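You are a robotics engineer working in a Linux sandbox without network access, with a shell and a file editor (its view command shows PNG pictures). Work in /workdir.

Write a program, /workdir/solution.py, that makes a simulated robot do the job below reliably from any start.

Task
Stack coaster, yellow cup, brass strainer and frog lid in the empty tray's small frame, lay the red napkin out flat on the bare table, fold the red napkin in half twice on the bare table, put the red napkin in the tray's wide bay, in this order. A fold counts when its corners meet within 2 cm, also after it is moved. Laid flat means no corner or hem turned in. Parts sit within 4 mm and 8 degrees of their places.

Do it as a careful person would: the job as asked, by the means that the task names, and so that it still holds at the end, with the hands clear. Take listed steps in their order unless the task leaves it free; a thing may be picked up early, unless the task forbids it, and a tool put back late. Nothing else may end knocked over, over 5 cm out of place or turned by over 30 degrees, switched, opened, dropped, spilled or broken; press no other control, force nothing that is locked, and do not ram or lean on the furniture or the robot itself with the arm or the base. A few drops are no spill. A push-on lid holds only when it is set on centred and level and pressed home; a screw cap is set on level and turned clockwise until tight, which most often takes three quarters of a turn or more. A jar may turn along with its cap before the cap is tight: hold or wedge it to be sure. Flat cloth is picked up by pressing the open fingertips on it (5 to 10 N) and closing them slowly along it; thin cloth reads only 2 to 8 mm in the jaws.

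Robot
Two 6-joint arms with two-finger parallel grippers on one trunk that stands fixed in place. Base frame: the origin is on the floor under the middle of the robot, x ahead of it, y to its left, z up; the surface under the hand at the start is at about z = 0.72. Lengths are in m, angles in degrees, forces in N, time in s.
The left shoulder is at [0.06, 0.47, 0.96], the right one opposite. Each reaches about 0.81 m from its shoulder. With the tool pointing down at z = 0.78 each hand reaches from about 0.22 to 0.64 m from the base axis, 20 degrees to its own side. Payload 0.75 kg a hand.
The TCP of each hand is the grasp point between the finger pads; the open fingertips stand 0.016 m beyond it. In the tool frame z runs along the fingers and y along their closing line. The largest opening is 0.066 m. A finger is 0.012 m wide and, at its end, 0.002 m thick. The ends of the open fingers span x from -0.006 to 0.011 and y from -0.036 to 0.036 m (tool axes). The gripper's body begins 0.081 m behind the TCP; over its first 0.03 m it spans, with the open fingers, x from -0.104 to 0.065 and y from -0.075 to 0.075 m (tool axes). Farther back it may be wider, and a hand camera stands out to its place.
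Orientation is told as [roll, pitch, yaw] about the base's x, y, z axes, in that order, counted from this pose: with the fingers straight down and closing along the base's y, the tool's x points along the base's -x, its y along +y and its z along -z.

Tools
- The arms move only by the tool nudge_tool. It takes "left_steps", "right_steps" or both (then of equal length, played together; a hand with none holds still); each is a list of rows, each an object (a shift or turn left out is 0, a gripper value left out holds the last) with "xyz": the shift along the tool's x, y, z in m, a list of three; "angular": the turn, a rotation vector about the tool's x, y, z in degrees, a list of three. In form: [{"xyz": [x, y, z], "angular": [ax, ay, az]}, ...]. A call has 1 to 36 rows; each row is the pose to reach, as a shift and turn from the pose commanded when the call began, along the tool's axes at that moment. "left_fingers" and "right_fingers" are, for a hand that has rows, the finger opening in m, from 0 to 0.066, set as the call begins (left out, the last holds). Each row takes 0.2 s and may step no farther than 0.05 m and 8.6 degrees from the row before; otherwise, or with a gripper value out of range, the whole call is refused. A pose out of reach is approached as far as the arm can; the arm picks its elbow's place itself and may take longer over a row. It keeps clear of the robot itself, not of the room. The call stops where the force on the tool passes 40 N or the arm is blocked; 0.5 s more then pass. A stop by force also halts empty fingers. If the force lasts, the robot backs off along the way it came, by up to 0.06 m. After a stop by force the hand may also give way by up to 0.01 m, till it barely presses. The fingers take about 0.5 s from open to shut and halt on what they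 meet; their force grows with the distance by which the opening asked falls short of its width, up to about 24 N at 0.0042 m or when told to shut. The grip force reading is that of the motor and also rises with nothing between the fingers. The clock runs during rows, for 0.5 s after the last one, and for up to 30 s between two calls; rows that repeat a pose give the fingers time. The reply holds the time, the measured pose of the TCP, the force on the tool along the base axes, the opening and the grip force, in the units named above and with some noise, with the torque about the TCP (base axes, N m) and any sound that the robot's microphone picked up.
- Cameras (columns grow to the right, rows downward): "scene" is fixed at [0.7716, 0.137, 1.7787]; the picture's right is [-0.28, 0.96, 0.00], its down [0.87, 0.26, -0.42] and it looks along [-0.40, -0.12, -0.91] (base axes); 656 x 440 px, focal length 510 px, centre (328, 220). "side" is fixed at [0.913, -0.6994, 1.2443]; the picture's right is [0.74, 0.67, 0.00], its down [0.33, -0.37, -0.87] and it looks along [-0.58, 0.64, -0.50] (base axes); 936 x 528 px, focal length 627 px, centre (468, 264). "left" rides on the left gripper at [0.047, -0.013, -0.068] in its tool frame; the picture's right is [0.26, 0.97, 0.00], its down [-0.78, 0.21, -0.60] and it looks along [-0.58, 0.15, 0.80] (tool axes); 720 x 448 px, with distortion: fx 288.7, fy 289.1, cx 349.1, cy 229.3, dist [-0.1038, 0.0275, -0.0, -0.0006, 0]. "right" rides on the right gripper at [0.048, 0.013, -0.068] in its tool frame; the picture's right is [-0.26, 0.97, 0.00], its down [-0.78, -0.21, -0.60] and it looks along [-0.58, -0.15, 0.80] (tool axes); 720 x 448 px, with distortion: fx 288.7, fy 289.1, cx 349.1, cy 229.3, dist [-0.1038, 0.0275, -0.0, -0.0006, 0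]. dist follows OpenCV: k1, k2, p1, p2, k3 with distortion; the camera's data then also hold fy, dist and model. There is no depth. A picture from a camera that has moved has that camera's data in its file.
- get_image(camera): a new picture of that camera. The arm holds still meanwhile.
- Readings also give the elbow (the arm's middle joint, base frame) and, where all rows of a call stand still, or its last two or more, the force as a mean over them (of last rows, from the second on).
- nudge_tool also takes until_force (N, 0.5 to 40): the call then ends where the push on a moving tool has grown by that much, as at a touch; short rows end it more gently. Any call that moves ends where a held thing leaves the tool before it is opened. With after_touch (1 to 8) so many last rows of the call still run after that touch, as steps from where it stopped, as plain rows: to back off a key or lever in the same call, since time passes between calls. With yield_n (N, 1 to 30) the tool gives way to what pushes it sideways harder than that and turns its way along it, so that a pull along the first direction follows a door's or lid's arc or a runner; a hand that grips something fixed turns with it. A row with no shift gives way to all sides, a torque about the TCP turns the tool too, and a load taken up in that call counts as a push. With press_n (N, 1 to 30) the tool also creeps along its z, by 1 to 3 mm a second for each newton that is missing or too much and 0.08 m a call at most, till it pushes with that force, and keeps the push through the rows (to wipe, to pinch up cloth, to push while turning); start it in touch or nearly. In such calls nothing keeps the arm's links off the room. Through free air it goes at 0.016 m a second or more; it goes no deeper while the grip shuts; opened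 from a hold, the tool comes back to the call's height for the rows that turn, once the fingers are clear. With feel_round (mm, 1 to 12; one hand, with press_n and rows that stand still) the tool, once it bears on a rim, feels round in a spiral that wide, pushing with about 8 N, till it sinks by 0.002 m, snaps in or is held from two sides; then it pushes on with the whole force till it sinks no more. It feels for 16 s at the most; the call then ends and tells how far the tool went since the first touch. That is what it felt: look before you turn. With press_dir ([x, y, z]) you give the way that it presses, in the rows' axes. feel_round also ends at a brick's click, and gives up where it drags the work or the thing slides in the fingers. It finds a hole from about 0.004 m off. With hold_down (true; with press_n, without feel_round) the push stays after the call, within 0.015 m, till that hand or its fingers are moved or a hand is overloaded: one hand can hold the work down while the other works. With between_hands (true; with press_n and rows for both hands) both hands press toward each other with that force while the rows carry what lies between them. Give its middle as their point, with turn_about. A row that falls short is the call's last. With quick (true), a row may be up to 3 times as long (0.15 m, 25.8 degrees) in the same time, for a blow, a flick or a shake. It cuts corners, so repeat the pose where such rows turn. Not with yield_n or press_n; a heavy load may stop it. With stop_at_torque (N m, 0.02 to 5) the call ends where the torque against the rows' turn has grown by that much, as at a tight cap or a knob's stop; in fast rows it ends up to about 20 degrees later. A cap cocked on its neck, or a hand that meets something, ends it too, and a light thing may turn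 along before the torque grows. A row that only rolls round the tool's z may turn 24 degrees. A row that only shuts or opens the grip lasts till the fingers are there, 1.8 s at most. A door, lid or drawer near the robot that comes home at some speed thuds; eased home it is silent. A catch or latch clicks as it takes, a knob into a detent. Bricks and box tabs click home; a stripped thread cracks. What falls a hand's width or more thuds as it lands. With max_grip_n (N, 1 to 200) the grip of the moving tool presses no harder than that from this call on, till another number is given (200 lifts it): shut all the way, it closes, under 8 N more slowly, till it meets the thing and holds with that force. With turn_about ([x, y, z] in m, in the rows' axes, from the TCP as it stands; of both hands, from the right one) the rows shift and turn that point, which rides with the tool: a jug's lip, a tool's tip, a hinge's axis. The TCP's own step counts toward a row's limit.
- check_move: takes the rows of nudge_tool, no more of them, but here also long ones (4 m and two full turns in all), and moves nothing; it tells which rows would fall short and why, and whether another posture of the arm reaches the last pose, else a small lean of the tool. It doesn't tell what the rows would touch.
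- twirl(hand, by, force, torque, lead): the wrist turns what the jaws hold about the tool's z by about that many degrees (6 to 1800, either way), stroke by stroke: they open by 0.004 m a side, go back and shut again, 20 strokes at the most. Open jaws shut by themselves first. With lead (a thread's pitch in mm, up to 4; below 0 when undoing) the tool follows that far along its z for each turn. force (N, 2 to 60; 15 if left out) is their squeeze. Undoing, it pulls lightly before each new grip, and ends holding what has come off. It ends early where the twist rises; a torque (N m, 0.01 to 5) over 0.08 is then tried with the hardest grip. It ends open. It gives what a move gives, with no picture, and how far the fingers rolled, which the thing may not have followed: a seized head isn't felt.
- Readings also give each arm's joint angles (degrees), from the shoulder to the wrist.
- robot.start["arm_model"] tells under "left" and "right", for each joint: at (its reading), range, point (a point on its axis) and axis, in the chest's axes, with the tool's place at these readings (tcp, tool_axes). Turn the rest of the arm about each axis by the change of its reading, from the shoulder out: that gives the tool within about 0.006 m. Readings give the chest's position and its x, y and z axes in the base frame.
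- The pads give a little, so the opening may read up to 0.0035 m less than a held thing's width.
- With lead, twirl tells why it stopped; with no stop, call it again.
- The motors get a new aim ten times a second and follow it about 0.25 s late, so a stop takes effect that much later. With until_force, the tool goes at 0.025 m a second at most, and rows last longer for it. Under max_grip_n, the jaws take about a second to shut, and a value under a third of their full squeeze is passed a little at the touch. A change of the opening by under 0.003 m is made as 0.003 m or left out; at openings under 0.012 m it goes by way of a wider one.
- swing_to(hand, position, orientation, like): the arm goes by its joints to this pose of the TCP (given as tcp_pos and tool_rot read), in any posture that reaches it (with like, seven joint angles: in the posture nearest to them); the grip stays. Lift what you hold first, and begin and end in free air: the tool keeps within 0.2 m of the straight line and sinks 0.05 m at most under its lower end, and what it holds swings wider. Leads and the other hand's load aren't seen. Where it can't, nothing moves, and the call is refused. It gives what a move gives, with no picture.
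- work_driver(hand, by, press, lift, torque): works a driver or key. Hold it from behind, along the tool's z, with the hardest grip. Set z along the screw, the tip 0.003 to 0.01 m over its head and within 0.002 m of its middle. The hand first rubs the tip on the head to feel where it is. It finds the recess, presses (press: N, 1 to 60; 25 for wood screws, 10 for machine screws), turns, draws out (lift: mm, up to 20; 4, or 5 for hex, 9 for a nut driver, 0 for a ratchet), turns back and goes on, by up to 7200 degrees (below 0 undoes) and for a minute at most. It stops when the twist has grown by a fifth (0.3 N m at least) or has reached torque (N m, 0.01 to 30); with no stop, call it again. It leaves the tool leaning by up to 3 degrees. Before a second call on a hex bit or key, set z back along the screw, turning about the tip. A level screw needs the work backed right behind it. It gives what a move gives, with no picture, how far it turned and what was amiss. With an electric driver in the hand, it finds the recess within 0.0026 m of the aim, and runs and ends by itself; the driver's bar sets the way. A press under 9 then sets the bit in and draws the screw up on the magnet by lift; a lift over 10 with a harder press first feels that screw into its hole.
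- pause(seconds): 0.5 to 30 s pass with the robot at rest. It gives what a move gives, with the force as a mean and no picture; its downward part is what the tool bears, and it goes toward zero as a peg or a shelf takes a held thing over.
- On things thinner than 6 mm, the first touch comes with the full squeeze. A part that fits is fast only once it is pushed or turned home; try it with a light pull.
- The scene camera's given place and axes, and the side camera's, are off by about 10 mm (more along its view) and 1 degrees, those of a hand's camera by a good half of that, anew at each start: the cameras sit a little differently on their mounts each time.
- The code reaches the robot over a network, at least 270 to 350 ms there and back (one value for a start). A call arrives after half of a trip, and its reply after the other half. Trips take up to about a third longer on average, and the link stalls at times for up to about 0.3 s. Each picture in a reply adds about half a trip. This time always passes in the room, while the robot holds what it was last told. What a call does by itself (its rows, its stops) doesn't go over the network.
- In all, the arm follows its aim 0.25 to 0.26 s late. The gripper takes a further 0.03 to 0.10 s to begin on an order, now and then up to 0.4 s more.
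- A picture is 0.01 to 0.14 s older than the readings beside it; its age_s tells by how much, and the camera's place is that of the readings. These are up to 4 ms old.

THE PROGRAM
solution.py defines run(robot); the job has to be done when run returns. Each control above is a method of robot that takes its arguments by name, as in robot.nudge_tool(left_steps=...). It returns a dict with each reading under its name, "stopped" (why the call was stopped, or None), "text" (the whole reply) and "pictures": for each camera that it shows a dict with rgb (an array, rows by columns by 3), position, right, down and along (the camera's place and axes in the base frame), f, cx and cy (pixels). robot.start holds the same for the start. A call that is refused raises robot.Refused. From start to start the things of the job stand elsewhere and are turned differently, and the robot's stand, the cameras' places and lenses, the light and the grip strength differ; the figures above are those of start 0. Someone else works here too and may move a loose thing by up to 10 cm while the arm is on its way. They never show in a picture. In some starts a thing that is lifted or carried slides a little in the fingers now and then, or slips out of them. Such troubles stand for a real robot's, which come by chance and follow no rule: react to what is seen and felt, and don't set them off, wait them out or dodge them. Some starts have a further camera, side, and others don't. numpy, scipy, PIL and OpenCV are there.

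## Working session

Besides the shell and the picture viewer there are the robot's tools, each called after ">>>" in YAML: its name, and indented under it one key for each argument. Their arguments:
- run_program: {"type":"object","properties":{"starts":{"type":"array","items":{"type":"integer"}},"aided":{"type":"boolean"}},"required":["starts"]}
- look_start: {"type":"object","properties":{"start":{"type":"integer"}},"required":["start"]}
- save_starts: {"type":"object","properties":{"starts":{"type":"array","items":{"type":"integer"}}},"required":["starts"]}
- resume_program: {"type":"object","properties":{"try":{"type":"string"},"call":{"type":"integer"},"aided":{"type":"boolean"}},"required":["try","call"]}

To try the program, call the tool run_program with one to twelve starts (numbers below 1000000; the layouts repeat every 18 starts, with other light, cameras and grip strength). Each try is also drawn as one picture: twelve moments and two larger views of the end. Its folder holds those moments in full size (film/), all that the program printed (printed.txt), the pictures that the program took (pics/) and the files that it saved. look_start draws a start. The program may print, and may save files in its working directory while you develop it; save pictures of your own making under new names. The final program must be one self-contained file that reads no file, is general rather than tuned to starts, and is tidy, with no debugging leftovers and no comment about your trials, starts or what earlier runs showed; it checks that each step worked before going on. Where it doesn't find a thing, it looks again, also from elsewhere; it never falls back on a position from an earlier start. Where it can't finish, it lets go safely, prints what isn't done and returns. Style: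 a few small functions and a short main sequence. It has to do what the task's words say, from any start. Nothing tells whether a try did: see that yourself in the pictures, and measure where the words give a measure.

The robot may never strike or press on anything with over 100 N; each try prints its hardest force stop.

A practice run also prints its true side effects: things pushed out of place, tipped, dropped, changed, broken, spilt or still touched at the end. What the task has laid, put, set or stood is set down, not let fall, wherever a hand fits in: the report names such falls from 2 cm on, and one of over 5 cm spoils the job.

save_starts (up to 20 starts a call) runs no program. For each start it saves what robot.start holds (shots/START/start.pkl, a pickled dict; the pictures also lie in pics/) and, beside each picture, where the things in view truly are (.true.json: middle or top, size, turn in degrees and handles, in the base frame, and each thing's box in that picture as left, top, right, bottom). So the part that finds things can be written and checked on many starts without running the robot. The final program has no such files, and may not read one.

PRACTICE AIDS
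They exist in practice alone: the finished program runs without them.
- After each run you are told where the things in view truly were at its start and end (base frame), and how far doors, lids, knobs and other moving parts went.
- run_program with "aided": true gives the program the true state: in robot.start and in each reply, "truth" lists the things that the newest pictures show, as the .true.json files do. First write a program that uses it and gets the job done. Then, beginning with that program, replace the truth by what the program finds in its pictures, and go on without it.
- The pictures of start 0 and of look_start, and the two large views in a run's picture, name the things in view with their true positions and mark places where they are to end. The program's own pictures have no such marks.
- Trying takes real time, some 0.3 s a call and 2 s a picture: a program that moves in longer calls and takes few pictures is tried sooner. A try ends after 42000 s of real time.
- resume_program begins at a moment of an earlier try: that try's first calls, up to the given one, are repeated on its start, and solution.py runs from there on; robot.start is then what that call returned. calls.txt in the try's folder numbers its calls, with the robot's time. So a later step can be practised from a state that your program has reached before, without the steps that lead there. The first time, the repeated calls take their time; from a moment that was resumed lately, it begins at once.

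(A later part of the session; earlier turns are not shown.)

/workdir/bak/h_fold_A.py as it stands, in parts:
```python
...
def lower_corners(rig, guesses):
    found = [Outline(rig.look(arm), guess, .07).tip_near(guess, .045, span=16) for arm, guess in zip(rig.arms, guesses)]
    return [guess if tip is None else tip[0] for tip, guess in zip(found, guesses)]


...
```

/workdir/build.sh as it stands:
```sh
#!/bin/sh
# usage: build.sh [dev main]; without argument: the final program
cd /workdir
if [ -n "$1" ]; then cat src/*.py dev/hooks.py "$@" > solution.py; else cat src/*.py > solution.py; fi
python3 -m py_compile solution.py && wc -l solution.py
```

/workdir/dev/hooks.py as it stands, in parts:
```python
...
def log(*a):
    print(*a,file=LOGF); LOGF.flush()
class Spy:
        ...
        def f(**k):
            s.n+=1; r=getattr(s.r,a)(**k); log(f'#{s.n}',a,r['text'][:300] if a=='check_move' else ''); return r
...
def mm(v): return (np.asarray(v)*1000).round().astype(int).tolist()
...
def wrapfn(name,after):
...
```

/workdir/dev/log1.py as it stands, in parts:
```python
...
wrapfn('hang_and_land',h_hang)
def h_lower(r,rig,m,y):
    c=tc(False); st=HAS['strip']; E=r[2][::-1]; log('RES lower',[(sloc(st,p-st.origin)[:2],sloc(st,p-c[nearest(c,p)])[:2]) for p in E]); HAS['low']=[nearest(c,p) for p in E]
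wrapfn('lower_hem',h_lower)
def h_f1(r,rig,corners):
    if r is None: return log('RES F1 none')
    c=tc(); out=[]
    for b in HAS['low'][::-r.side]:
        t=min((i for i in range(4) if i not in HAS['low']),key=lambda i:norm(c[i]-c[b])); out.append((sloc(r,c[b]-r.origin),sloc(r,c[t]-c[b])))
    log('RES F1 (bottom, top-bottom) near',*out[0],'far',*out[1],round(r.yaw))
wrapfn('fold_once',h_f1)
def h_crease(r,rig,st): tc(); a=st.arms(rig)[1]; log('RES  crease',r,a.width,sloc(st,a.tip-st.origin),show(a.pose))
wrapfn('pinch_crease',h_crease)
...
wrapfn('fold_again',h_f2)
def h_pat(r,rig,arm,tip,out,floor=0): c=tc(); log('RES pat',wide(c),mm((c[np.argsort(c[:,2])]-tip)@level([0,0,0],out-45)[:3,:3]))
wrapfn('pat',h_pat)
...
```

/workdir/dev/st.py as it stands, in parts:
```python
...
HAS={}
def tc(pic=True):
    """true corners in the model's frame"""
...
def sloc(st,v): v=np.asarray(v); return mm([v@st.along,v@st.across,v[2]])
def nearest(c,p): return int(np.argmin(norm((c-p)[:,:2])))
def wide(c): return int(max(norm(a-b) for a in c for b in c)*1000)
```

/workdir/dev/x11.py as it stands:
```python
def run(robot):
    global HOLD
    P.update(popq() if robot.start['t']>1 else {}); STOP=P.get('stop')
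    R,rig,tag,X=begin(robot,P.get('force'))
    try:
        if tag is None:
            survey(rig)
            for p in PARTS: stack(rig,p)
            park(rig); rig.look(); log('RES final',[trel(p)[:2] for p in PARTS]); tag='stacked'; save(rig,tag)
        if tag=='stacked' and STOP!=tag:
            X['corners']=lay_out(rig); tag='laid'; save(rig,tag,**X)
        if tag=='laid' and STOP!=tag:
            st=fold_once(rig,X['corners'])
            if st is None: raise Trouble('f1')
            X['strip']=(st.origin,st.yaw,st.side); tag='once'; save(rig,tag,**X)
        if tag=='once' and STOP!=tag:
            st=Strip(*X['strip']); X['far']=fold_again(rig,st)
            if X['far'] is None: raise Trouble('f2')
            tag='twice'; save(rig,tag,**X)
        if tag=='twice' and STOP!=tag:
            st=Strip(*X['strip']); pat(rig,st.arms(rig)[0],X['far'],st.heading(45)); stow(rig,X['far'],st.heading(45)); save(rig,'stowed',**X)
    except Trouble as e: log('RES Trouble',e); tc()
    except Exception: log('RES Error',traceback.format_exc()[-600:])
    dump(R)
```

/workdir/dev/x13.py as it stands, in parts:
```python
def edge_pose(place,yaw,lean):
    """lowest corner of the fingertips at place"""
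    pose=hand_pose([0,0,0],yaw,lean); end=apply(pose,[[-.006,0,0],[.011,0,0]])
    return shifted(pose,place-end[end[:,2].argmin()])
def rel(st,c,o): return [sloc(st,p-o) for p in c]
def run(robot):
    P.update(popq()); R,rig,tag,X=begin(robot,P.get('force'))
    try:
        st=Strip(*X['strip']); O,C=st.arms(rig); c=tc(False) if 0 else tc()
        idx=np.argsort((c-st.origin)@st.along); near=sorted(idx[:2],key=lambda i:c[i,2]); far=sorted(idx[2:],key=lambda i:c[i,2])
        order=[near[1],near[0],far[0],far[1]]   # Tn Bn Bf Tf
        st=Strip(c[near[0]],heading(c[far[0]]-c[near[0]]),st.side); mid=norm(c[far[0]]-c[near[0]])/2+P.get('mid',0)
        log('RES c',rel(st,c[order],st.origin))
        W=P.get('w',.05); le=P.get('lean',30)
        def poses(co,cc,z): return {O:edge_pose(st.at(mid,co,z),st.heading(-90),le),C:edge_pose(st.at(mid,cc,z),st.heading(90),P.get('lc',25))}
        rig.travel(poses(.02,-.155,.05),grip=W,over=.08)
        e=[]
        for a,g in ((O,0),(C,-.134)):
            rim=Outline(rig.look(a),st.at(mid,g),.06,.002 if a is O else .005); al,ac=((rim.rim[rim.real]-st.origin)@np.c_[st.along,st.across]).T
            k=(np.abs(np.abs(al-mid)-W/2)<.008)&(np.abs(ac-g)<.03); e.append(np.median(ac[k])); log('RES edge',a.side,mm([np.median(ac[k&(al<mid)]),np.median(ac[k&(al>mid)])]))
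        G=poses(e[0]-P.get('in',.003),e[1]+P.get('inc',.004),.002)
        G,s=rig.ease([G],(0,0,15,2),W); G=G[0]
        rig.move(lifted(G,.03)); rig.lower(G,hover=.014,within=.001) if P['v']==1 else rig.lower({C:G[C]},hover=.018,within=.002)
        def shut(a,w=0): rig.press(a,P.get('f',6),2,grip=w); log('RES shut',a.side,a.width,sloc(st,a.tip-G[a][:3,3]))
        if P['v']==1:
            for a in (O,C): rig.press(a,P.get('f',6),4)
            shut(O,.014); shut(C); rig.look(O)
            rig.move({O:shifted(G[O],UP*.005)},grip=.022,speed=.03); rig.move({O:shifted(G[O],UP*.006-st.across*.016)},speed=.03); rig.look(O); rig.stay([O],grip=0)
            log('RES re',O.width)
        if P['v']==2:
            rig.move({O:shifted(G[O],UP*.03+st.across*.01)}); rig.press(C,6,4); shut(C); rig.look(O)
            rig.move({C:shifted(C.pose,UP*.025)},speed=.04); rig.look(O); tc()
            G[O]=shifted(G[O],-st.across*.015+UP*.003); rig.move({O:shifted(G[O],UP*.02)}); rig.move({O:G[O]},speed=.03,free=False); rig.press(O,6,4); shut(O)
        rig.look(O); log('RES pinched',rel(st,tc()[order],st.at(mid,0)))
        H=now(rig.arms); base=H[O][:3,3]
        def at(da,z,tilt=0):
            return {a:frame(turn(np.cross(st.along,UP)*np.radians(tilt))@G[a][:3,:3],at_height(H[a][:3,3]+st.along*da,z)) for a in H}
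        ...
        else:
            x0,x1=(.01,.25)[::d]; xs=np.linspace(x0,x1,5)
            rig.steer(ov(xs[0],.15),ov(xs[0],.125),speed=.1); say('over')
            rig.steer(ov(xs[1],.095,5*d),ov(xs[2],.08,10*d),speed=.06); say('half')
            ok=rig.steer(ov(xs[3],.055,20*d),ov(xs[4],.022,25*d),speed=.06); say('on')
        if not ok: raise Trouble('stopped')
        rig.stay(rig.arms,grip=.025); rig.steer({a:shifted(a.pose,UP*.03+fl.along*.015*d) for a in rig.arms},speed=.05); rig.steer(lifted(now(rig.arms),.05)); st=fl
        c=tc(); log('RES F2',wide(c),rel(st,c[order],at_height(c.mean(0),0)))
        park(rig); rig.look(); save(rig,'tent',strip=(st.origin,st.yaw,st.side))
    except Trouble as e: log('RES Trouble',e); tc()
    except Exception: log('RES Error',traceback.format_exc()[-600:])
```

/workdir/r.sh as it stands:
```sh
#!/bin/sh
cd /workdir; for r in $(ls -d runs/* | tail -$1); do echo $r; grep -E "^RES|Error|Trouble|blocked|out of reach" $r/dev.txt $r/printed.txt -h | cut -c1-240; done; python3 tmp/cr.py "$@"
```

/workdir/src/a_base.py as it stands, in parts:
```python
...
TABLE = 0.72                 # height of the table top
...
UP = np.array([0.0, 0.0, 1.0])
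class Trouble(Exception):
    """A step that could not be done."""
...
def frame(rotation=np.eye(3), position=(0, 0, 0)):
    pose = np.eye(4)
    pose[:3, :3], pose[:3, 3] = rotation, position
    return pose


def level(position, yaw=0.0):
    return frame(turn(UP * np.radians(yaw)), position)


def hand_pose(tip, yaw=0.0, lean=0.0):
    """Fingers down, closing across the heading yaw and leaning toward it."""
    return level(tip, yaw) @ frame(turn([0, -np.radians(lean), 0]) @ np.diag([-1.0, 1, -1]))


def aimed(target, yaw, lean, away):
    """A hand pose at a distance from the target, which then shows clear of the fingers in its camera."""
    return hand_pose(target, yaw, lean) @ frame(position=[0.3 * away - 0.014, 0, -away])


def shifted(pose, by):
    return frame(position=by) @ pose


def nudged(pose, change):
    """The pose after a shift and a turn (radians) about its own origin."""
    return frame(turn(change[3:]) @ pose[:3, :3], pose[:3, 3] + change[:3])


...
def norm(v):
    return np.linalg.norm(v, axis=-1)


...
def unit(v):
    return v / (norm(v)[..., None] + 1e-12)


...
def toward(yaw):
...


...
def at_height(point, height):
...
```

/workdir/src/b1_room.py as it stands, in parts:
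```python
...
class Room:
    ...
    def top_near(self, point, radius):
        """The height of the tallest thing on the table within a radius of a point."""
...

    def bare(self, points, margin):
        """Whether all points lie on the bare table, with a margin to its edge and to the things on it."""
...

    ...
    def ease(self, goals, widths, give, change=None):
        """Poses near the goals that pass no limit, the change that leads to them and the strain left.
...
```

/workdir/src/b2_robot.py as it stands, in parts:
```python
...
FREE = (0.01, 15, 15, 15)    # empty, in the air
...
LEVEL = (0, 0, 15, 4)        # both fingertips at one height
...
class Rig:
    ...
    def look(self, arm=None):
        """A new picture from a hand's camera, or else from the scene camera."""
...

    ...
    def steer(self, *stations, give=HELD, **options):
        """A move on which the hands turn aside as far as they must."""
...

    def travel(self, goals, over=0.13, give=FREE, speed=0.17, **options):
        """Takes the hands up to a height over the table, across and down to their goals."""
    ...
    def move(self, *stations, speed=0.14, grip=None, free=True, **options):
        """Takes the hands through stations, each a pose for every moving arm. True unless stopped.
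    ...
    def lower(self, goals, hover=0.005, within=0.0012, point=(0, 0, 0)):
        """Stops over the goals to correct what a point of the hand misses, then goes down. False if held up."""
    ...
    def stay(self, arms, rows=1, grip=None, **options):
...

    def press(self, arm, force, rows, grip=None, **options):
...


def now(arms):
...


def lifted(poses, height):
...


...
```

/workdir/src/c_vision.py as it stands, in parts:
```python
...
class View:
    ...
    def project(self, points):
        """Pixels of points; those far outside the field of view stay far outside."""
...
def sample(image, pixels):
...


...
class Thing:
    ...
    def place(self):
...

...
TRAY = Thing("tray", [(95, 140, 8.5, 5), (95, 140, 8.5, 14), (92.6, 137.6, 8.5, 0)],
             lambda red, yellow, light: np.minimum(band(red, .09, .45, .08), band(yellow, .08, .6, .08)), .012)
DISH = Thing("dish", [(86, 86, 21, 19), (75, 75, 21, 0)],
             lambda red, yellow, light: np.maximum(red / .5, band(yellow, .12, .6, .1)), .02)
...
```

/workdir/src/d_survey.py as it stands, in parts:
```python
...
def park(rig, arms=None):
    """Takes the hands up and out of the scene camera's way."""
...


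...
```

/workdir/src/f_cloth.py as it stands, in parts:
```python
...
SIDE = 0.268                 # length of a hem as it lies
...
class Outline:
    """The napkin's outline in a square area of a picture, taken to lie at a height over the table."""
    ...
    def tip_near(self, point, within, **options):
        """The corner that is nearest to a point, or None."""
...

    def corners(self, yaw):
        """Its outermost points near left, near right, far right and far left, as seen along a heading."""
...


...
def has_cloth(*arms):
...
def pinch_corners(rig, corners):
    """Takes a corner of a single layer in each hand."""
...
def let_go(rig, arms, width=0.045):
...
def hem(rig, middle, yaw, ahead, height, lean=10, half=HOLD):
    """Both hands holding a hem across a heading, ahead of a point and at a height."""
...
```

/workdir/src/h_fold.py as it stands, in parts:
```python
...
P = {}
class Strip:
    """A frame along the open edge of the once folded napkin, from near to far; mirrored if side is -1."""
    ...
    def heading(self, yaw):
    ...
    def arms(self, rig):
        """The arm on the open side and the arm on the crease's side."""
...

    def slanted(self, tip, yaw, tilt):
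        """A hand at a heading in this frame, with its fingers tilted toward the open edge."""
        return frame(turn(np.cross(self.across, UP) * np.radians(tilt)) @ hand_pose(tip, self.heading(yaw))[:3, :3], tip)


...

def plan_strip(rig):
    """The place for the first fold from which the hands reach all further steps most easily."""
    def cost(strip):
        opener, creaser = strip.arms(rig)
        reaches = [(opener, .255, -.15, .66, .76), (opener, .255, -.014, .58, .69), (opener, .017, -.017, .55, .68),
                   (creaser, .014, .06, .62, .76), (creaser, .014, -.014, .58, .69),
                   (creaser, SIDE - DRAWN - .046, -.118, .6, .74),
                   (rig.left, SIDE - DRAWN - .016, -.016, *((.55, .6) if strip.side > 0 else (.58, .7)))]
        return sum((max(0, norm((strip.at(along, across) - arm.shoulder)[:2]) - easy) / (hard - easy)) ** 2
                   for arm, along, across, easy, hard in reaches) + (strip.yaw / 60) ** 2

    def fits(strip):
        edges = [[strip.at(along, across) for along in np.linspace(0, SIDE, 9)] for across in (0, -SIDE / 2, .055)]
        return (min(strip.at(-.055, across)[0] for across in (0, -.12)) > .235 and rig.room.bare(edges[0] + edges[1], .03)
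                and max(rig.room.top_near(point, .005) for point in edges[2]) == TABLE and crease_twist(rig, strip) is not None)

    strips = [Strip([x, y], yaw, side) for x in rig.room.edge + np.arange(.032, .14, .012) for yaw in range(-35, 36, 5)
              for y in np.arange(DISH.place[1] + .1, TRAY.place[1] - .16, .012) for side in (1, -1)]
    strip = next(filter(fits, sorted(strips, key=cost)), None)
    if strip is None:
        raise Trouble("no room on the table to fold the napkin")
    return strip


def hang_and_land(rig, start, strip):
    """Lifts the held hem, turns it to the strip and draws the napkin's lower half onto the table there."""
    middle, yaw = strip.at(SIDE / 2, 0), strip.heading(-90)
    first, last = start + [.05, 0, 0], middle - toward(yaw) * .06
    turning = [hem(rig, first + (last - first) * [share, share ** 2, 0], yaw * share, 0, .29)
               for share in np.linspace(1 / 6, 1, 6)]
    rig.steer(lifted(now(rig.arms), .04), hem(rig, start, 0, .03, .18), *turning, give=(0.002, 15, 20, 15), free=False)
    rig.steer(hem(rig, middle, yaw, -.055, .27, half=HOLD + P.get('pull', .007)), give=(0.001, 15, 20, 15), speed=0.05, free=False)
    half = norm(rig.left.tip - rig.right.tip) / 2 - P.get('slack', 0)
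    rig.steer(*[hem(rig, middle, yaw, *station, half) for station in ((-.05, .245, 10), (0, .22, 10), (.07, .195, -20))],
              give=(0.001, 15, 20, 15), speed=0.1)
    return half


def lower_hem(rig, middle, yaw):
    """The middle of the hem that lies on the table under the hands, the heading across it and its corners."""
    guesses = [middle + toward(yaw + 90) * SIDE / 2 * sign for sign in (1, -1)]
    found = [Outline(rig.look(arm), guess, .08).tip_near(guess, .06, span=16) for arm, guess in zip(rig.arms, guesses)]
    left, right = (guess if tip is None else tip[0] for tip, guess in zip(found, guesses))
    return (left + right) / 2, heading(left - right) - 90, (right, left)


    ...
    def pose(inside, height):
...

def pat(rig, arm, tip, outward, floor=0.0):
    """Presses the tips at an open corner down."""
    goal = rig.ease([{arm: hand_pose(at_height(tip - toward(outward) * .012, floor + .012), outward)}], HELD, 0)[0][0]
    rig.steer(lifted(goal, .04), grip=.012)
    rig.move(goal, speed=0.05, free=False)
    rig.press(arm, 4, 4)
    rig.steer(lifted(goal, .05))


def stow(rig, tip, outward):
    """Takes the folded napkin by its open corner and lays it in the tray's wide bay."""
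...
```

View /workdir/tmp/v.png

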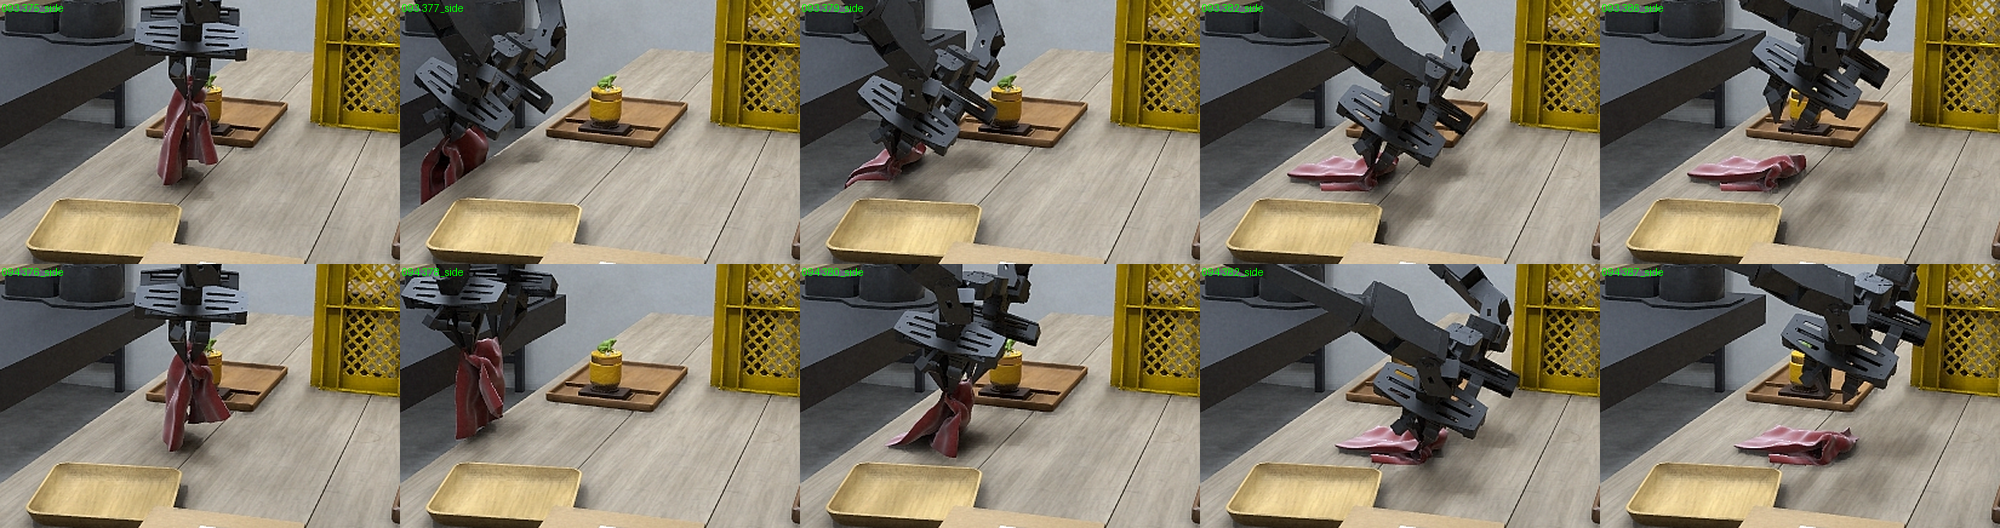

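```bash
cd /workdir
python3 - <<'E'
s=open('dev/x13.py').read()
s=s.replace("def run(robot):",'''TOPS=[]
def top(view,st,h=.003):
    a,c=np.meshgrid(np.arange(-.03,.31,.0006),np.arange(.04,-.18,-.0006)); pts=st.origin+a[...,None]*st.along+c[...,None]*st.across+UP*h
    im=sample(view.rgb,view.project(pts)).copy()
    for x in np.arange(0,.3,.05): cv2.line(im,(int((x+.03)/.0006),0),(int((x+.03)/.0006),400),(0,255,0),1)
    for y in np.arange(0,-.16,-.05): cv2.line(im,(0,int((.04-y)/.0006)),(600,int((.04-y)/.0006)),(0,255,0),1)
    TOPS.append(im); cv2.imwrite(f'top{len(TOPS)}.png',im[...,::-1])
def run(robot):''')
s=s.replace("        rig.travel(poses(.02,-.155,.05),grip=W,over=.08)\n",'''        park(rig); top(rig.look(),st)
        if P.get('iron'):
            for da in (0,-.09,.09):
                g=lambda cc,z:{C:edge_pose(st.at(mid+da,cc,z),st.heading(90),15)}
                rig.travel(g(-.155,.05),grip=.045,over=.05)
                rim=Outline(rig.look(C),st.at(mid+da,-.125),.06,.008); al,ac=((rim.rim[rim.real]-st.origin)@np.c_[st.along,st.across]).T
                k=(np.abs(al-mid-da)<.03)&(np.abs(ac+.125)<.03); e=np.median(ac[k])+P['iron']; log('RES iron',mm(e))
                rig.steer(g(e,.035),give=LEVEL); rig.steer(g(e,.008),give=LEVEL,speed=.04,free=False); rig.press(C,10,5); rig.steer(g(e,.04))
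            park(rig); top(rig.look(),st); log('RES ironed',rel(st,tc()[order],st.origin))
        rig.travel(poses(.02,-.155,.05),grip=W,over=.08)
''')
s=s.replace("shut(O,.014); shut(C); rig.look(O)","rig.look(C); shut(C,.03); rig.look(C); shut(O,.014); shut(C); rig.look(C)")
s=s.replace("park(rig); rig.look(); save","park(rig); top(rig.look(),Strip(c.mean(0)-[.08,0,0],0,1)); save")
open('dev/x13.py','w').write(s)
E
printf "dict(w=.06,v=1,edge=0,iron=.006,inc=.008,**{'in':.004})\ndict(w=.06,v=1,edge=0,inc=.016,**{'in':.004})\n" > dev/q.txt; ./build.sh dev/st.py dev/x13.py
```

```text
1702 solution.py
```

>>> resume_program:
  try: "runs/088_start1"
  call: 299
  aided: true

```text
start 1: the program ran to its end; ended at 651 s after 66 calls; force stops 0; side effects: none; picture: runs/095_start1/film.png
truly, at the start (base frame, m): wooden coaster middle [0.575, 0.3, 0.728], turned -81.0 degrees; yellow guest cup middle [0.564, 0.192, 0.745], turned -87.0 degrees; brass strainer middle [0.48, 0.098, 0.736], turned -136.0 degrees; frog lid middle [0.374, 0.106, 0.737], turned -177.0 degrees; red napkin middle [0.407, -0.265, 0.738], its own corners [[0.317, -0.209, 0.749], [0.343, -0.345, 0.748], [0.499, -0.321, 0.725], [0.462, -0.175, 0.73]], 31% lying open; bare table top [0.493, 0.04, 0.72], turned -90.0 degrees; tray's wide bay top [0.385, 0.364, 0.726], turned -90.0 degrees; bamboo dish middle [0.41, -0.265, 0.731], turned -77.0 degrees; guest tray middle [0.385, 0.32, 0.728], turned -90.0 degrees; spare wooden slat middle [0.692, 0.385, 0.886], turned -90.0 degrees; white tea cup middle [0.702, 0.458, 0.872], turned 145.0 degrees
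truly, at the end (base frame, m): wooden coaster middle [0.384, 0.22, 0.734], turned -90.0 degrees; yellow guest cup middle [0.385, 0.22, 0.765], turned -167.0 degrees; brass strainer middle [0.386, 0.221, 0.784], turned -131.0 degrees; frog lid middle [0.386, 0.222, 0.811], turned -155.0 degrees; red napkin middle [0.448, -0.006, 0.73], its own corners [[0.391, 0.055, 0.728], [0.399, 0.034, 0.723], [0.392, 0.072, 0.725], [0.393, 0.072, 0.721]], 26% lying open; bare table top [0.493, 0.04, 0.72], turned -90.0 degrees; tray's wide bay top [0.385, 0.36, 0.726], turned -90.0 degrees; guest tray middle [0.385, 0.316, 0.728], turned -90.0 degrees; bamboo dish middle [0.41, -0.265, 0.731], turned -77.0 degrees
truly, parts that move: tea scale tare button slides from 0 (shut) to 2 (open) mm: -0 at the start, -0 to -0 on the way, -0 at the end
```

>>> resume_program:
  try: "runs/088_start1"
  call: 299
  aided: true

```text
start 1: the program ran to its end; ended at 610 s after 46 calls; force stops 0; side effects: none; picture: runs/096_start1/film.png
truly, at the start (base frame, m): wooden coaster middle [0.575, 0.3, 0.728], turned -81.0 degrees; yellow guest cup middle [0.564, 0.192, 0.745], turned -87.0 degrees; brass strainer middle [0.48, 0.098, 0.736], turned -136.0 degrees; frog lid middle [0.374, 0.106, 0.737], turned -177.0 degrees; red napkin middle [0.407, -0.265, 0.738], its own corners [[0.317, -0.209, 0.749], [0.343, -0.345, 0.748], [0.499, -0.321, 0.725], [0.462, -0.175, 0.73]], 31% lying open; bare table top [0.493, 0.04, 0.72], turned -90.0 degrees; tray's wide bay top [0.385, 0.364, 0.726], turned -90.0 degrees; bamboo dish middle [0.41, -0.265, 0.731], turned -77.0 degrees; guest tray middle [0.385, 0.32, 0.728], turned -90.0 degrees; spare wooden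 slat middle [0.692, 0.385, 0.886], turned -90.0 degrees; white tea cup middle [0.702, 0.458, 0.872], turned 145.0 degrees
truly, at the end (base frame, m): wooden coaster middle [0.384, 0.22, 0.734], turned -90.0 degrees; yellow guest cup middle [0.385, 0.22, 0.765], turned -167.0 degrees; brass strainer middle [0.386, 0.221, 0.784], turned -131.0 degrees; frog lid middle [0.386, 0.222, 0.811], turned -155.0 degrees; red napkin middle [0.446, -0.016, 0.729], its own corners [[0.355, 0.04, 0.721], [0.402, 0.037, 0.725], [0.405, 0.067, 0.722], [0.367, 0.043, 0.721]], 27% lying open; bare table top [0.493, 0.04, 0.72], turned -90.0 degrees; tray's wide bay top [0.385, 0.36, 0.726], turned -90.0 degrees; guest tray middle [0.385, 0.316, 0.728], turned -90.0 degrees; bamboo dish middle [0.41, -0.265, 0.731], turned -77.0 degrees
truly, parts that move: tea scale tare button slides from 0 (shut) to 2 (open) mm: -0 at the start, -0 to -0 on the way, -0 at the end
```

```bash
cd /workdir && ./r.sh 2 5 5 'side' 400 | grep -vE "RES c |up5|state|half|RES on"; A=runs/095_start1; B=runs/096_start1; python3 tmp/mont.py 4 480 $A/top1.png $A/top2.png $A/top3.png $B/top2.png $(ls $A/pics/*right.png | tail -4) $(ls $B/pics/*right.png | tail -4)
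```

```text
runs/095_start1
RES Q dict(w=.06,v=1,edge=0,iron=.006,inc=.008,**{'in':.004})
RES iron -132
RES iron -127
RES iron -135
RES ironed [[2, -6, 5], [1, 1, 1], [276, -9, 1], [274, -27, 2]]
RES edge left [-6, -5]
RES edge right [-143, -121]
RES shut right 0.0281 [5, 0, -4]
RES shut left 0.013 [1, -8, -2]
RES shut right 0.0029 [9, 3, -4]
RES re 0.0026
RES pinched [[-110, -8, 2], [-106, -3, 1], [132, -11, 1], [131, -32, 1]]
RES hang [0.0026, 0.0029] [[-5, -16, 21], [8, -18, 19], [47, -33, 1], [37, -56, 10]]
RES over [0.0026, 0.0029] [[1, 17, -117], [17, 19, -115], [16, 8, -127], [32, -24, -123]]
RES F2 38 [[-2, 14, 5], [-1, 14, 1], [-3, -3, 8], [5, -24, 3]]
runs/096_start1
RES Q dict(w=.06,v=1,edge=0,inc=.016,**{'in':.004})
RES edge left [-4, -1]
RES edge right [-122, -127]
RES shut right 0.0287 [6, 3, -1]
RES shut left 0.0122 [1, -2, -4]
RES shut right 0.0026 [7, 4, -1]
RES re 0.002
RES pinched [[-102, -7, 5], [-114, -1, 1], [119, 8, 1], [119, -14, 1]]
RES hang [0.002, 0.0026] [[-3, -3, 25], [-31, -18, 1], [38, -14, 1], [21, -26, 4]]
RES over [0.002, 0.0026] [[-42, 16, -106], [0, 5, -128], [18, 16, -128], [36, -10, -127]]
RES F2 56 [[23, 20, 2], [-15, -4, 1], [-27, -7, 1], [20, -10, 5]]
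```

View /workdir/tmp/v.png

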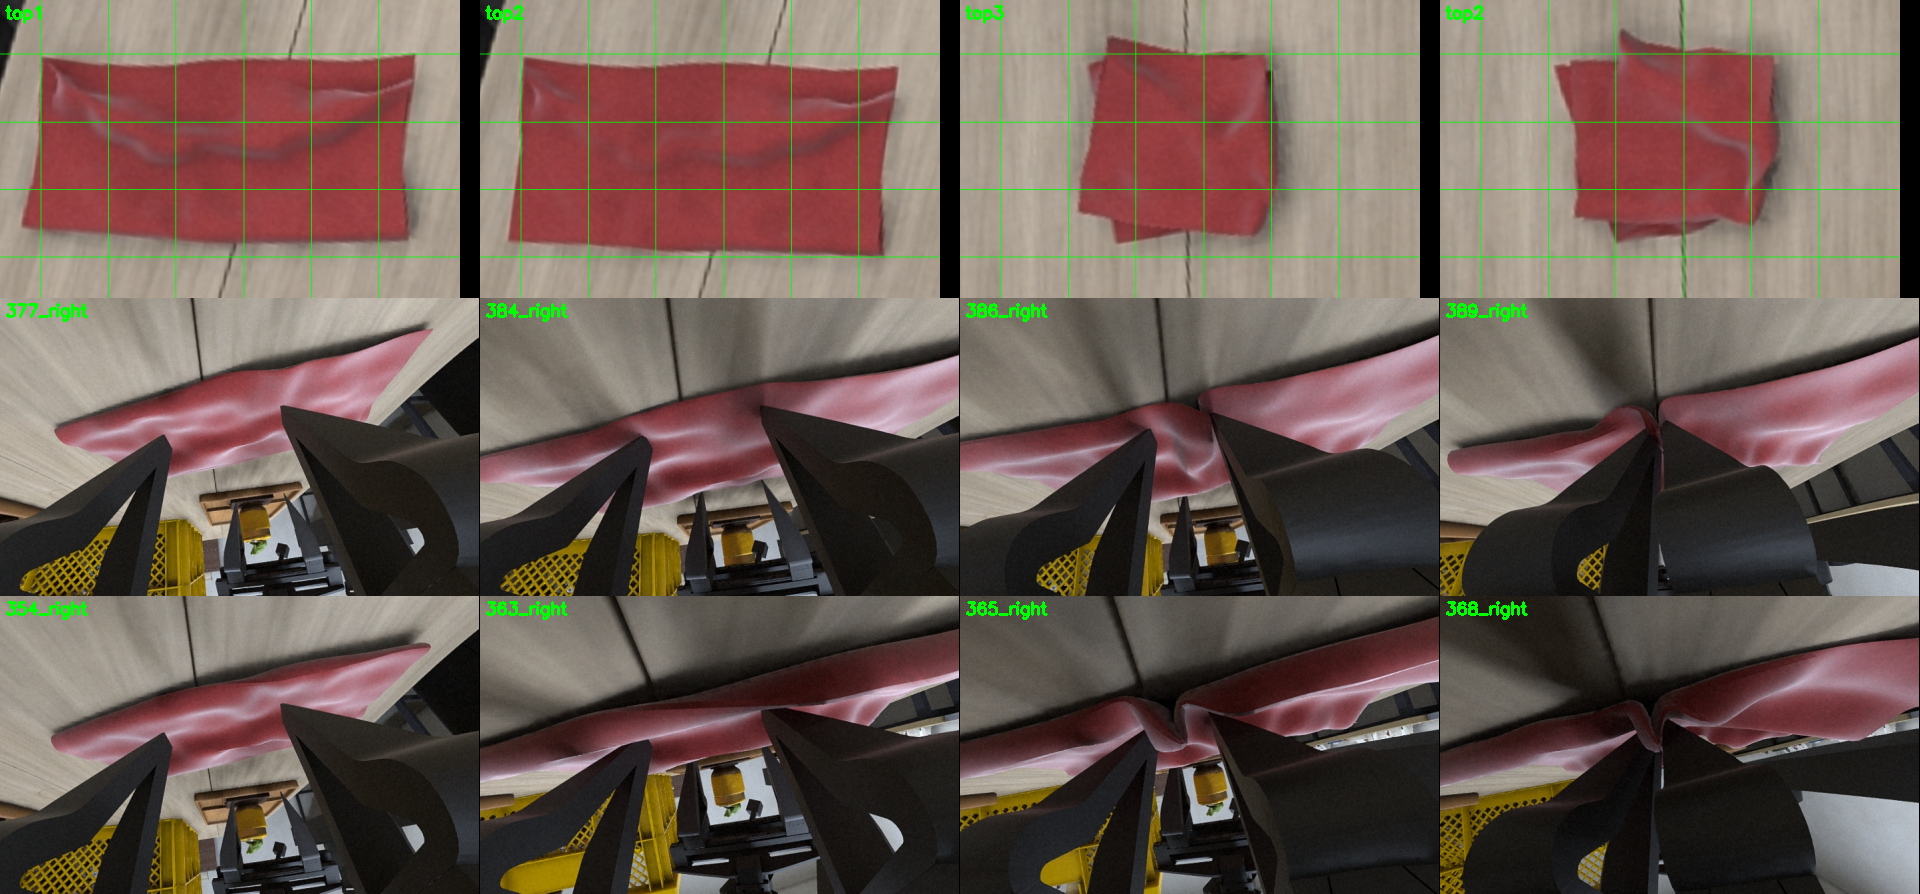

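```bash
cd /workdir
A=runs/088_start1/pics; B=runs/087_start1/pics; python3 tmp/mont.py 4 490 $A/335_left.png $A/336_right.png $A/338_left.png $A/339_right.png $B/334_left.png $B/335_right.png $B/337_left.png $B/338_right.png; sed -n 27,56p runs/088_start1/dev.txt | grep -E "^#" | cut -c1-190
```

```text
#225 t=512.1 rt=44 27 {} l:[0.4443, 0.1587, 1.0254][-2.7, -12.5, -87.8] F[-9.8, 6.6, -4.9] w0.0017 r:[0.2759, -0.0191, 1.0237][-2.2, -9.8, 4.9] F[-4.5, -10.4, -4.6] w0.0014  
#226 t=514.8 rt=51 9 {} l:[0.5041, 0.1942, 1.0243][2.5, -15.3, -113.9] F[-10.0, 3.7, -2.3] w0.0017 r:[0.2722, 0.1032, 1.016][26.7, -15.7, -18.8] F[0.1, 1.3, 3.2] w0.0014  
#227 t=516.3 rt=55 3 {} l:[0.5101, 0.1888, 1.0065][2.3, -15.6, -114.2] F[-5.3, 0.8, 1.0] w0.0017 r:[0.275, 0.096, 1.0004][22.9, -13.1, -19.3] F[-2.5, -12.5, -4.1] w0.0014  
#228 t=520.8 rt=67 16 {} l:[0.5387, 0.0726, 0.9237][22.8, 2.4, -113.9] F[-10.8, 9.2, -0.7] w0.0017 r:[0.3242, -0.017, 0.9273][0.9, 19.5, -20.8] F[-0.8, -0.2, 2.0] w0.0014  
#229 pic {'camera': 'side'}
#230 pic {'camera': 'left'}
#231 pic {'camera': 'right'}
#232 t=528.8 rt=89 26 {} l:[0.5381, 0.045, 0.8001][20.9, 0.4, -119.6] F[-6.0, 4.7, 2.3] w0.0017 r:[0.3074, -0.0095, 0.8047][-0.8, 14.4, -31.4] F[-4.6, -8.5, 1.0] w0.0014  
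#233 pic {'camera': 'left'}
#234 pic {'camera': 'right'}
#235 t=531.7 rt=99 4 {} l:[0.5366, 0.0598, 0.7833][15.7, -8.1, -120.9] F[-13.8, 9.1, 1.3] w0.0017 r:[0.3014, -0.0015, 0.7784][-1.9, -0.2, -28.8] F[-3.1, -8.1, 1.7] w0.0014  
```

View /workdir/tmp/v.png

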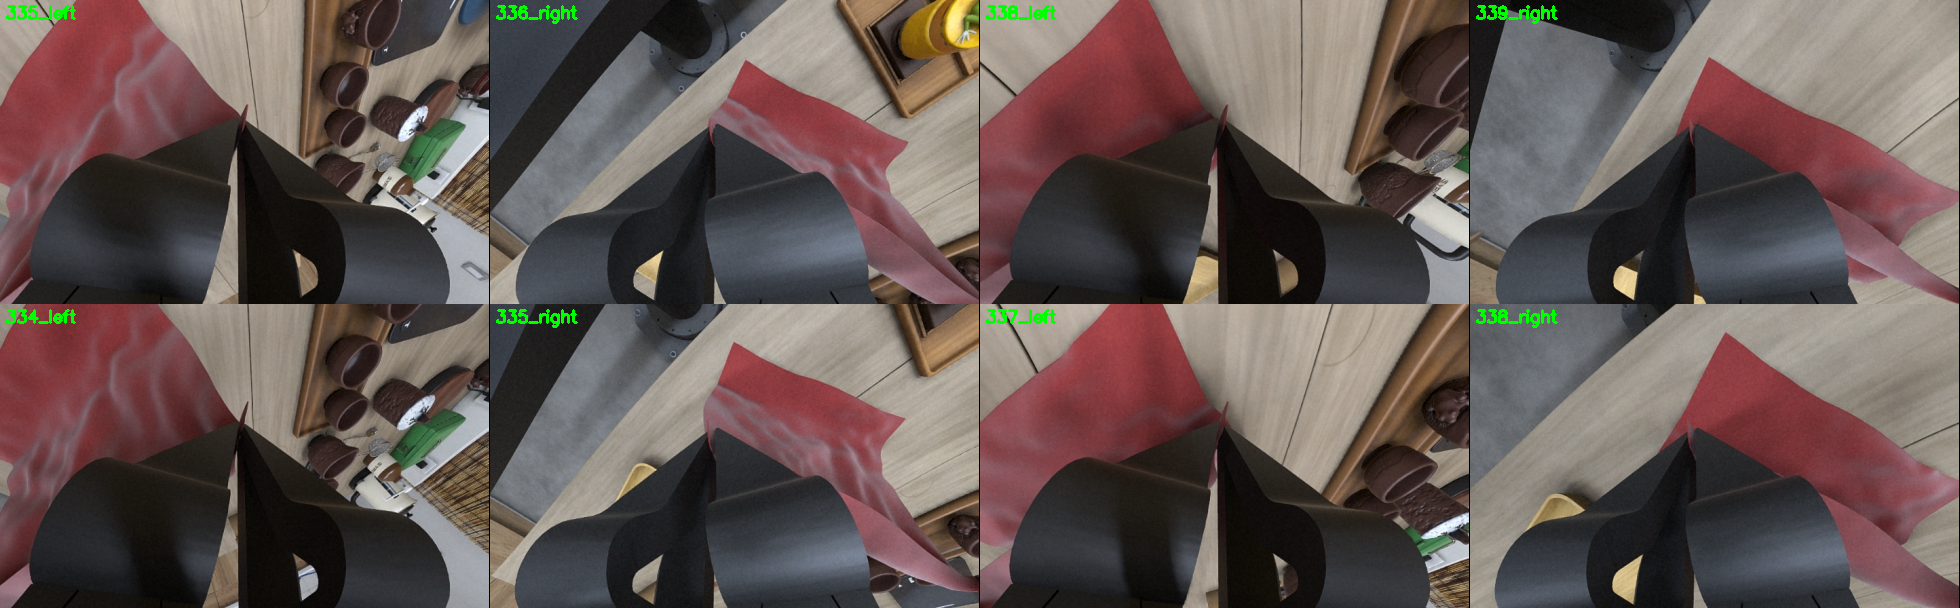

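```bash
cd /workdir && cp src/h_fold.py bak/h_fold_B.py && cp -r src bak/src_096 && python3 - <<'E'
s=open('src/h_fold.py').read()
a=s.index("    def slanted("); b=s.index("def plan_strip")
s=s[:a].rstrip()+'''

    def local(self, points):
        return (points - self.origin) @ np.c_[self.along, self.across]


'''+s[b:]
a=s.index("def plan_strip"); b=s.index("def hang_and_land")
s=s[:a]+'''def plan_strip(rig):
    """The place for the first fold from which the hands reach all further steps most easily."""
    def cost(strip):
        opener, creaser = strip.arms(rig)
        reaches = [(opener, .255, -.15, .62, .76), (opener, .255, -.014, .55, .69), (opener, .134, 0, .55, .66),
                   (creaser, .014, .06, .62, .76), (creaser, .014, -.014, .55, .69), (creaser, .134, -.13, .55, .66),
                   (creaser, .225, -.13, .58, .69)]
        return sum((max(0, norm((strip.at(along, across) - arm.shoulder)[:2]) - easy) / (hard - easy)) ** 2
                   for arm, along, across, easy, hard in reaches) + ((strip.yaw * strip.side - 20) / 60) ** 2

    def fits(strip):
        edges = [[strip.at(along, across) for along in np.linspace(0, SIDE, 9)] for across in (0, -SIDE / 2, .055)]
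        return (strip.at(0, 0)[0] > .26 and rig.room.bare(edges[0] + edges[1], .035)
                and max(rig.room.top_near(point, .005) for point in edges[2]) == TABLE)

    strips = [Strip([x, y], yaw, side) for x in rig.room.edge + np.arange(.037, .14, .012) for yaw in range(-45, 46, 5)
              for y in np.arange(DISH.place[1] + .1, TRAY.place[1] - .16, .012) for side in (1, -1)]
    strip = next(filter(fits, sorted(strips, key=cost)), None)
    if strip is None:
        raise Trouble("no room on the table to fold the napkin")
    return strip


'''+s[b:]
a=s.index("def lower_hem"); b=s.index("def pat(")
s=s[:a]+'''def lower_corners(rig, guesses, within):
    """The corners that lie on the table under the hands, each from the nearest camera that shows it."""
    views, found = [rig.look(arm) for arm in (*rig.arms, None)], []
    for guess in guesses:
        tips = (Outline(view, guess, within + .03, .002).tip_near(guess, within, span=16, widest=115)
                for view in sorted(views, key=lambda view: norm(view.pose[:3, 3] - guess)))
        found.append(next(filter(None, tips), [guess])[0])
    return np.array(found)


def fold_once(rig, corners):
    """Folds the flat napkin in half and returns the strip's frame."""
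    strip, yaw = plan_strip(rig), heading(corners[0] - corners[1]) - 90
    if not pinch_corners(rig, {rig.left: (corners[0], yaw - 45), rig.right: (corners[1], yaw + 45)}):
        return None
    half = hang_and_land(rig, corners[:2].mean(0), strip)
    ends = [strip.at(SIDE, 0), strip.origin][::strip.side]
    for within, way in ((.06, [(.09, .18, 0), (.16, .09, 10), (.133, .105, 10)]), (.06, [(.093, .095, 0), (.05, .068, -15)]),
                        (.025, [(.031, .043, 0), (P.get('s1', .012), P.get('z1', .014), 10)])):
        ends = lower_corners(rig, ends, within)
        rig.steer(*[hem(rig, ends.mean(0), heading(ends[0] - ends[1]) - 90, *station, half) for station in way], speed=within + .01)
    let_go(rig, rig.arms)
    far, near = ends[::strip.side]
    return Strip(near, heading(far - near), strip.side)


def long_sides(rig, strip, spread):
    """For each hand, two points at this spread about the middle of the strip's long side that is next to it."""
    sides = dict(zip(strip.arms(rig), (1, -1)))
    rig.travel({arm: aimed(strip.at(SIDE / 2, (sign - 1) * .063), strip.heading(-90 * sign), 12, .12)
                for arm, sign in sides.items()}, over=.1, grip=.06)
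    found = {}
    for arm, sign in sides.items():
        height = .002 if sign > 0 else .006
        outline = Outline(rig.look(arm), strip.at(SIDE / 2, -.06), .18, height)
        along, across = strip.local(outline.rim[outline.real]).T
        ends = [along[np.argmax(way * along + sign * across)] for way in (-1, 1)] if len(along) else [0, 0]
        marks = np.mean(ends) + np.array([-spread, spread]) / 2
        near = [across[(np.abs(along - mark) < .006) & (sign * (across + .063) > .02)] for mark in marks]
        if not (.245 < ends[1] - ends[0] < .3 and all(map(len, near))):
            return None
        found[arm] = np.array([strip.at(mark, np.median(part), height) for mark, part in zip(marks, near)])
        HAS['ends'] = HAS.get('ends', [])[-1:] + [mm(ends)]
    return found


def rim_pose(strip, sign, points, inset, lean):
    """A hand that leans in over a long side, with the lowest corners of its fingertips just inside two points."""
    inward = heading(points[1] - points[0]) - 90 * sign * strip.side
    return hand_pose(points.mean(0) + toward(inward) * inset, inward, lean) @ frame(position=[-.011, 0, 0])


def press_crease(rig, strip, points):
    """Presses the strip's crease flat."""
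    arm = strip.arms(rig)[1]
    for along in (0, -.09, .09):
        goal = {arm: rim_pose(strip, -1, points + unit(points[1] - points[0]) * along, .005, 15)}
        rig.steer(lifted(goal, .035), give=LEVEL, grip=.045)
        rig.steer(goal, give=LEVEL, speed=0.04, free=False)
        rig.press(arm, 10, 4)
        rig.steer(lifted(goal, .035))


def pinch_middle(rig, strip, sides):
    """Raises a ridge across the middle of the strip and takes both layers of it at either end.

    Only the top layer follows fingertips that press on both, so at the open edge they draw up
    the rim of the bottom layer first, and then reach in over the ridge.
    """
    opener, creaser = strip.arms(rig)
    goals = rig.ease([{opener: rim_pose(strip, 1, sides[opener], P.get('in', .004), 30),
                       creaser: rim_pose(strip, -1, sides[creaser], P.get('inc', .008), 25)}], (0, 0, 15, 2), .06)[0][0]
    rig.move(lifted(goals, .03), grip=.06, max_grip_n=200)
    rig.lower(goals, hover=.014, within=.001)
    for arm in goals:
        rig.press(arm, P.get('f', 7), 4)
    for arm, width in ((creaser, .03), (opener, .014), (creaser, 0)):
        rig.press(arm, P.get('f', 7), 2, grip=width)
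    over = shifted(opener.pose, UP * .007)
    rig.move({opener: over}, grip=.022, speed=0.03)
    rig.move({opener: shifted(over, -strip.across * .014)}, speed=0.03)
    rig.stay([opener], grip=0)
    return has_cloth(opener, creaser)


def lane(room, side):
    """The point where the second fold is laid down, after a draw toward the robot."""
    x = max(room.edge + .05, .31)
    free = [y for y in np.arange(-.2, .2, .005) if room.bare([at_height([x + ahead, y], 0) for ahead in (0, .1, .2)], .045)]
    return at_height([x, np.clip(.03 * (side < 0), free[0] + .06, free[-1] - .06)], 0)


def fold_again(rig, strip):
    """Lifts the strip by its middle and draws it onto the table doubled. Returns the open corner."""
    sides = long_sides(rig, strip, .18)
    if sides:
        press_crease(rig, strip, sides[strip.arms(rig)[1]])
        sides = long_sides(rig, strip, .06)
    if not (sides and pinch_middle(rig, strip, sides)):
        return None
    held, end = now(rig.arms), lane(rig.room, strip.side)
    line = rig.left.tip - rig.right.tip
    start = level(at_height(rig.right.tip + line / 2, 0), heading(line) - 90)

    def hands(ahead, height, tilt):
        moved = {arm: level(end + [ahead, 0, height]) @ np.linalg.inv(start) @ pose for arm, pose in held.items()}
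        return {arm: nudged(pose, [0, 0, 0, 0, -np.radians(tilt), 0]) for arm, pose in moved.items()}

    rig.steer(lifted(held, .05), lifted(held, .14), speed=0.08)
    rig.steer(hands(.22, .15, 10), hands(.22, .125, 10), speed=0.1)
    rig.steer(hands(.165, .095, 10), hands(.11, .08, 15), hands(.055, .055, 20), hands(0, .02, 25), speed=0.06)
    rig.stay(rig.arms, grip=.025)
    rig.steer({arm: shifted(arm.pose, [-.005, 0, .03]) for arm in rig.arms}, speed=0.05)
    rig.steer(lifted(now(rig.arms), .05), give=FREE)
    return end + [.115, .07 * strip.side, 0]


'''+s[b:]
open('src/h_fold.py','w').write(s)

s=open('dev/log1.py').read()
a=s.index("def h_lower"); b=s.index("def h_f1")
s=s[:a]+'''def h_lower(r,rig,g,w):
    c=tc(False); st=HAS['strip']; log('RES lower',[(sloc(st,p-st.origin)[:2],sloc(st,p-c[nearest(c,p)])[:2],'SAME'*int(norm(p-q)<1e-9)) for p,q in zip(r,g)]); HAS['low']=[nearest(c,p) for p in r]
wrapfn('lower_corners',h_lower)
TOPS=[]
def top(view,st,h=.003):
    a,c=np.meshgrid(np.arange(-.03,.31,.0006),np.arange(.04,-.18,-.0006)); pts=st.origin+a[...,None]*st.along+c[...,None]*st.across+UP*h
    im=sample(view.rgb,view.project(pts)).copy()
    for x in np.arange(0,.3,.05): cv2.line(im,(int((x+.03)/.0006),0),(int((x+.03)/.0006),400),(0,255,0),1)
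    for y in np.arange(0,-.16,-.05): cv2.line(im,(0,int((.04-y)/.0006)),(600,int((.04-y)/.0006)),(0,255,0),1)
    TOPS.append(im); cv2.imwrite(f'top{len(TOPS)}.png',im[...,::-1])
def order4(st,c):
    i=np.argsort(c@st.along); n=sorted(i[:2],key=lambda k:c[k,2]); f=sorted(i[2:],key=lambda k:c[k,2]); return [n[1],n[0],f[0],f[1]]
def rel(st,c,o): return [sloc(st,p-o) for p in c]
'''+s[b:]
a=s.index("def h_crease"); b=s.index("def h_pat")
s=s[:a]+'''def h_sides(r,rig,st,sp):
    c=tc(False); HAS.setdefault('o',order4(st,c)); log('RES sides',r and [rel(st,p,st.origin) for p in r.values()],HAS.get('ends'),rel(st,c[HAS['o']],st.origin))
wrapfn('long_sides',h_sides)
def h_mid(r,rig,st,sd): O,C=st.arms(rig); rig.look(O); c=tc(); log('RES middle',r,O.width,C.width,sloc(st,O.tip-sd[O].mean(0)),sloc(st,C.tip-sd[C].mean(0)),rel(st,c[HAS['o']],O.tip))
wrapfn('pinch_middle',h_mid)
def h_f2(r,rig,st):
    if r is None: return log('RES F2 none')
    c=tc(); fl=Strip([0,0],0,st.side); log('RES F2',wide(c),rel(fl,c[HAS['o']],at_height(c.mean(0),0)),sloc(fl,c.mean(0)-r))
    park(rig); top(rig.look(),Strip(c.mean(0)-[.2,0,0],0,st.side))
wrapfn('fold_again',h_f2)
'''+s[b:]
open('dev/log1.py','w').write(s)
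s=open('dev/x11.py').read()
s=s.replace("pat(rig,st.arms(rig)[0],X['far'],st.heading(45)); stow(rig,X['far'],st.heading(45))","stow(rig,X['far'],45*st.side)")
open('dev/x11.py','w').write(s)
E
printf "dict()\n" > dev/q.txt; ./build.sh dev/st.py dev/log1.py dev/x11.py
```

```text
1715 solution.py
```

>>> resume_program:
  try: "runs/086_start1"
  call: 272
  aided: true

```text
start 1: the program ran to its end; ended at 671 s after 95 calls; force stops 0; side effects: none; picture: runs/097_start1/film.png
truly, at the start (base frame, m): wooden coaster middle [0.575, 0.3, 0.728], turned -81.0 degrees; yellow guest cup middle [0.564, 0.192, 0.745], turned -87.0 degrees; brass strainer middle [0.48, 0.098, 0.736], turned -136.0 degrees; frog lid middle [0.374, 0.106, 0.737], turned -177.0 degrees; red napkin middle [0.407, -0.265, 0.738], its own corners [[0.317, -0.209, 0.749], [0.343, -0.345, 0.748], [0.499, -0.321, 0.725], [0.462, -0.175, 0.73]], 31% lying open; bare table top [0.493, 0.04, 0.72], turned -90.0 degrees; tray's wide bay top [0.385, 0.364, 0.726], turned -90.0 degrees; bamboo dish middle [0.41, -0.265, 0.731], turned -77.0 degrees; guest tray middle [0.385, 0.32, 0.728], turned -90.0 degrees; spare wooden slat middle [0.692, 0.385, 0.886], turned -90.0 degrees; white tea cup middle [0.702, 0.458, 0.872], turned 145.0 degrees
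truly, at the end (base frame, m): wooden coaster middle [0.384, 0.22, 0.734], turned -90.0 degrees; yellow guest cup middle [0.385, 0.22, 0.765], turned -167.0 degrees; brass strainer middle [0.386, 0.221, 0.784], turned -131.0 degrees; frog lid middle [0.386, 0.222, 0.811], turned -155.0 degrees; red napkin middle [0.366, 0.365, 0.733], its own corners [[0.44, 0.304, 0.746], [0.43, 0.304, 0.737], [0.435, 0.312, 0.745], [0.43, 0.314, 0.735]], 24% lying open; bare table top [0.493, 0.04, 0.72], turned -90.0 degrees; tray's wide bay top [0.385, 0.36, 0.726], turned -90.0 degrees; guest tray middle [0.385, 0.316, 0.728], turned -90.0 degrees; bamboo dish middle [0.41, -0.265, 0.731], turned -77.0 degrees
truly, parts that move: tea scale tare button slides from 0 (shut) to 2 (open) mm: -0 at the start, -0 to -0 on the way, -0 at the end
```

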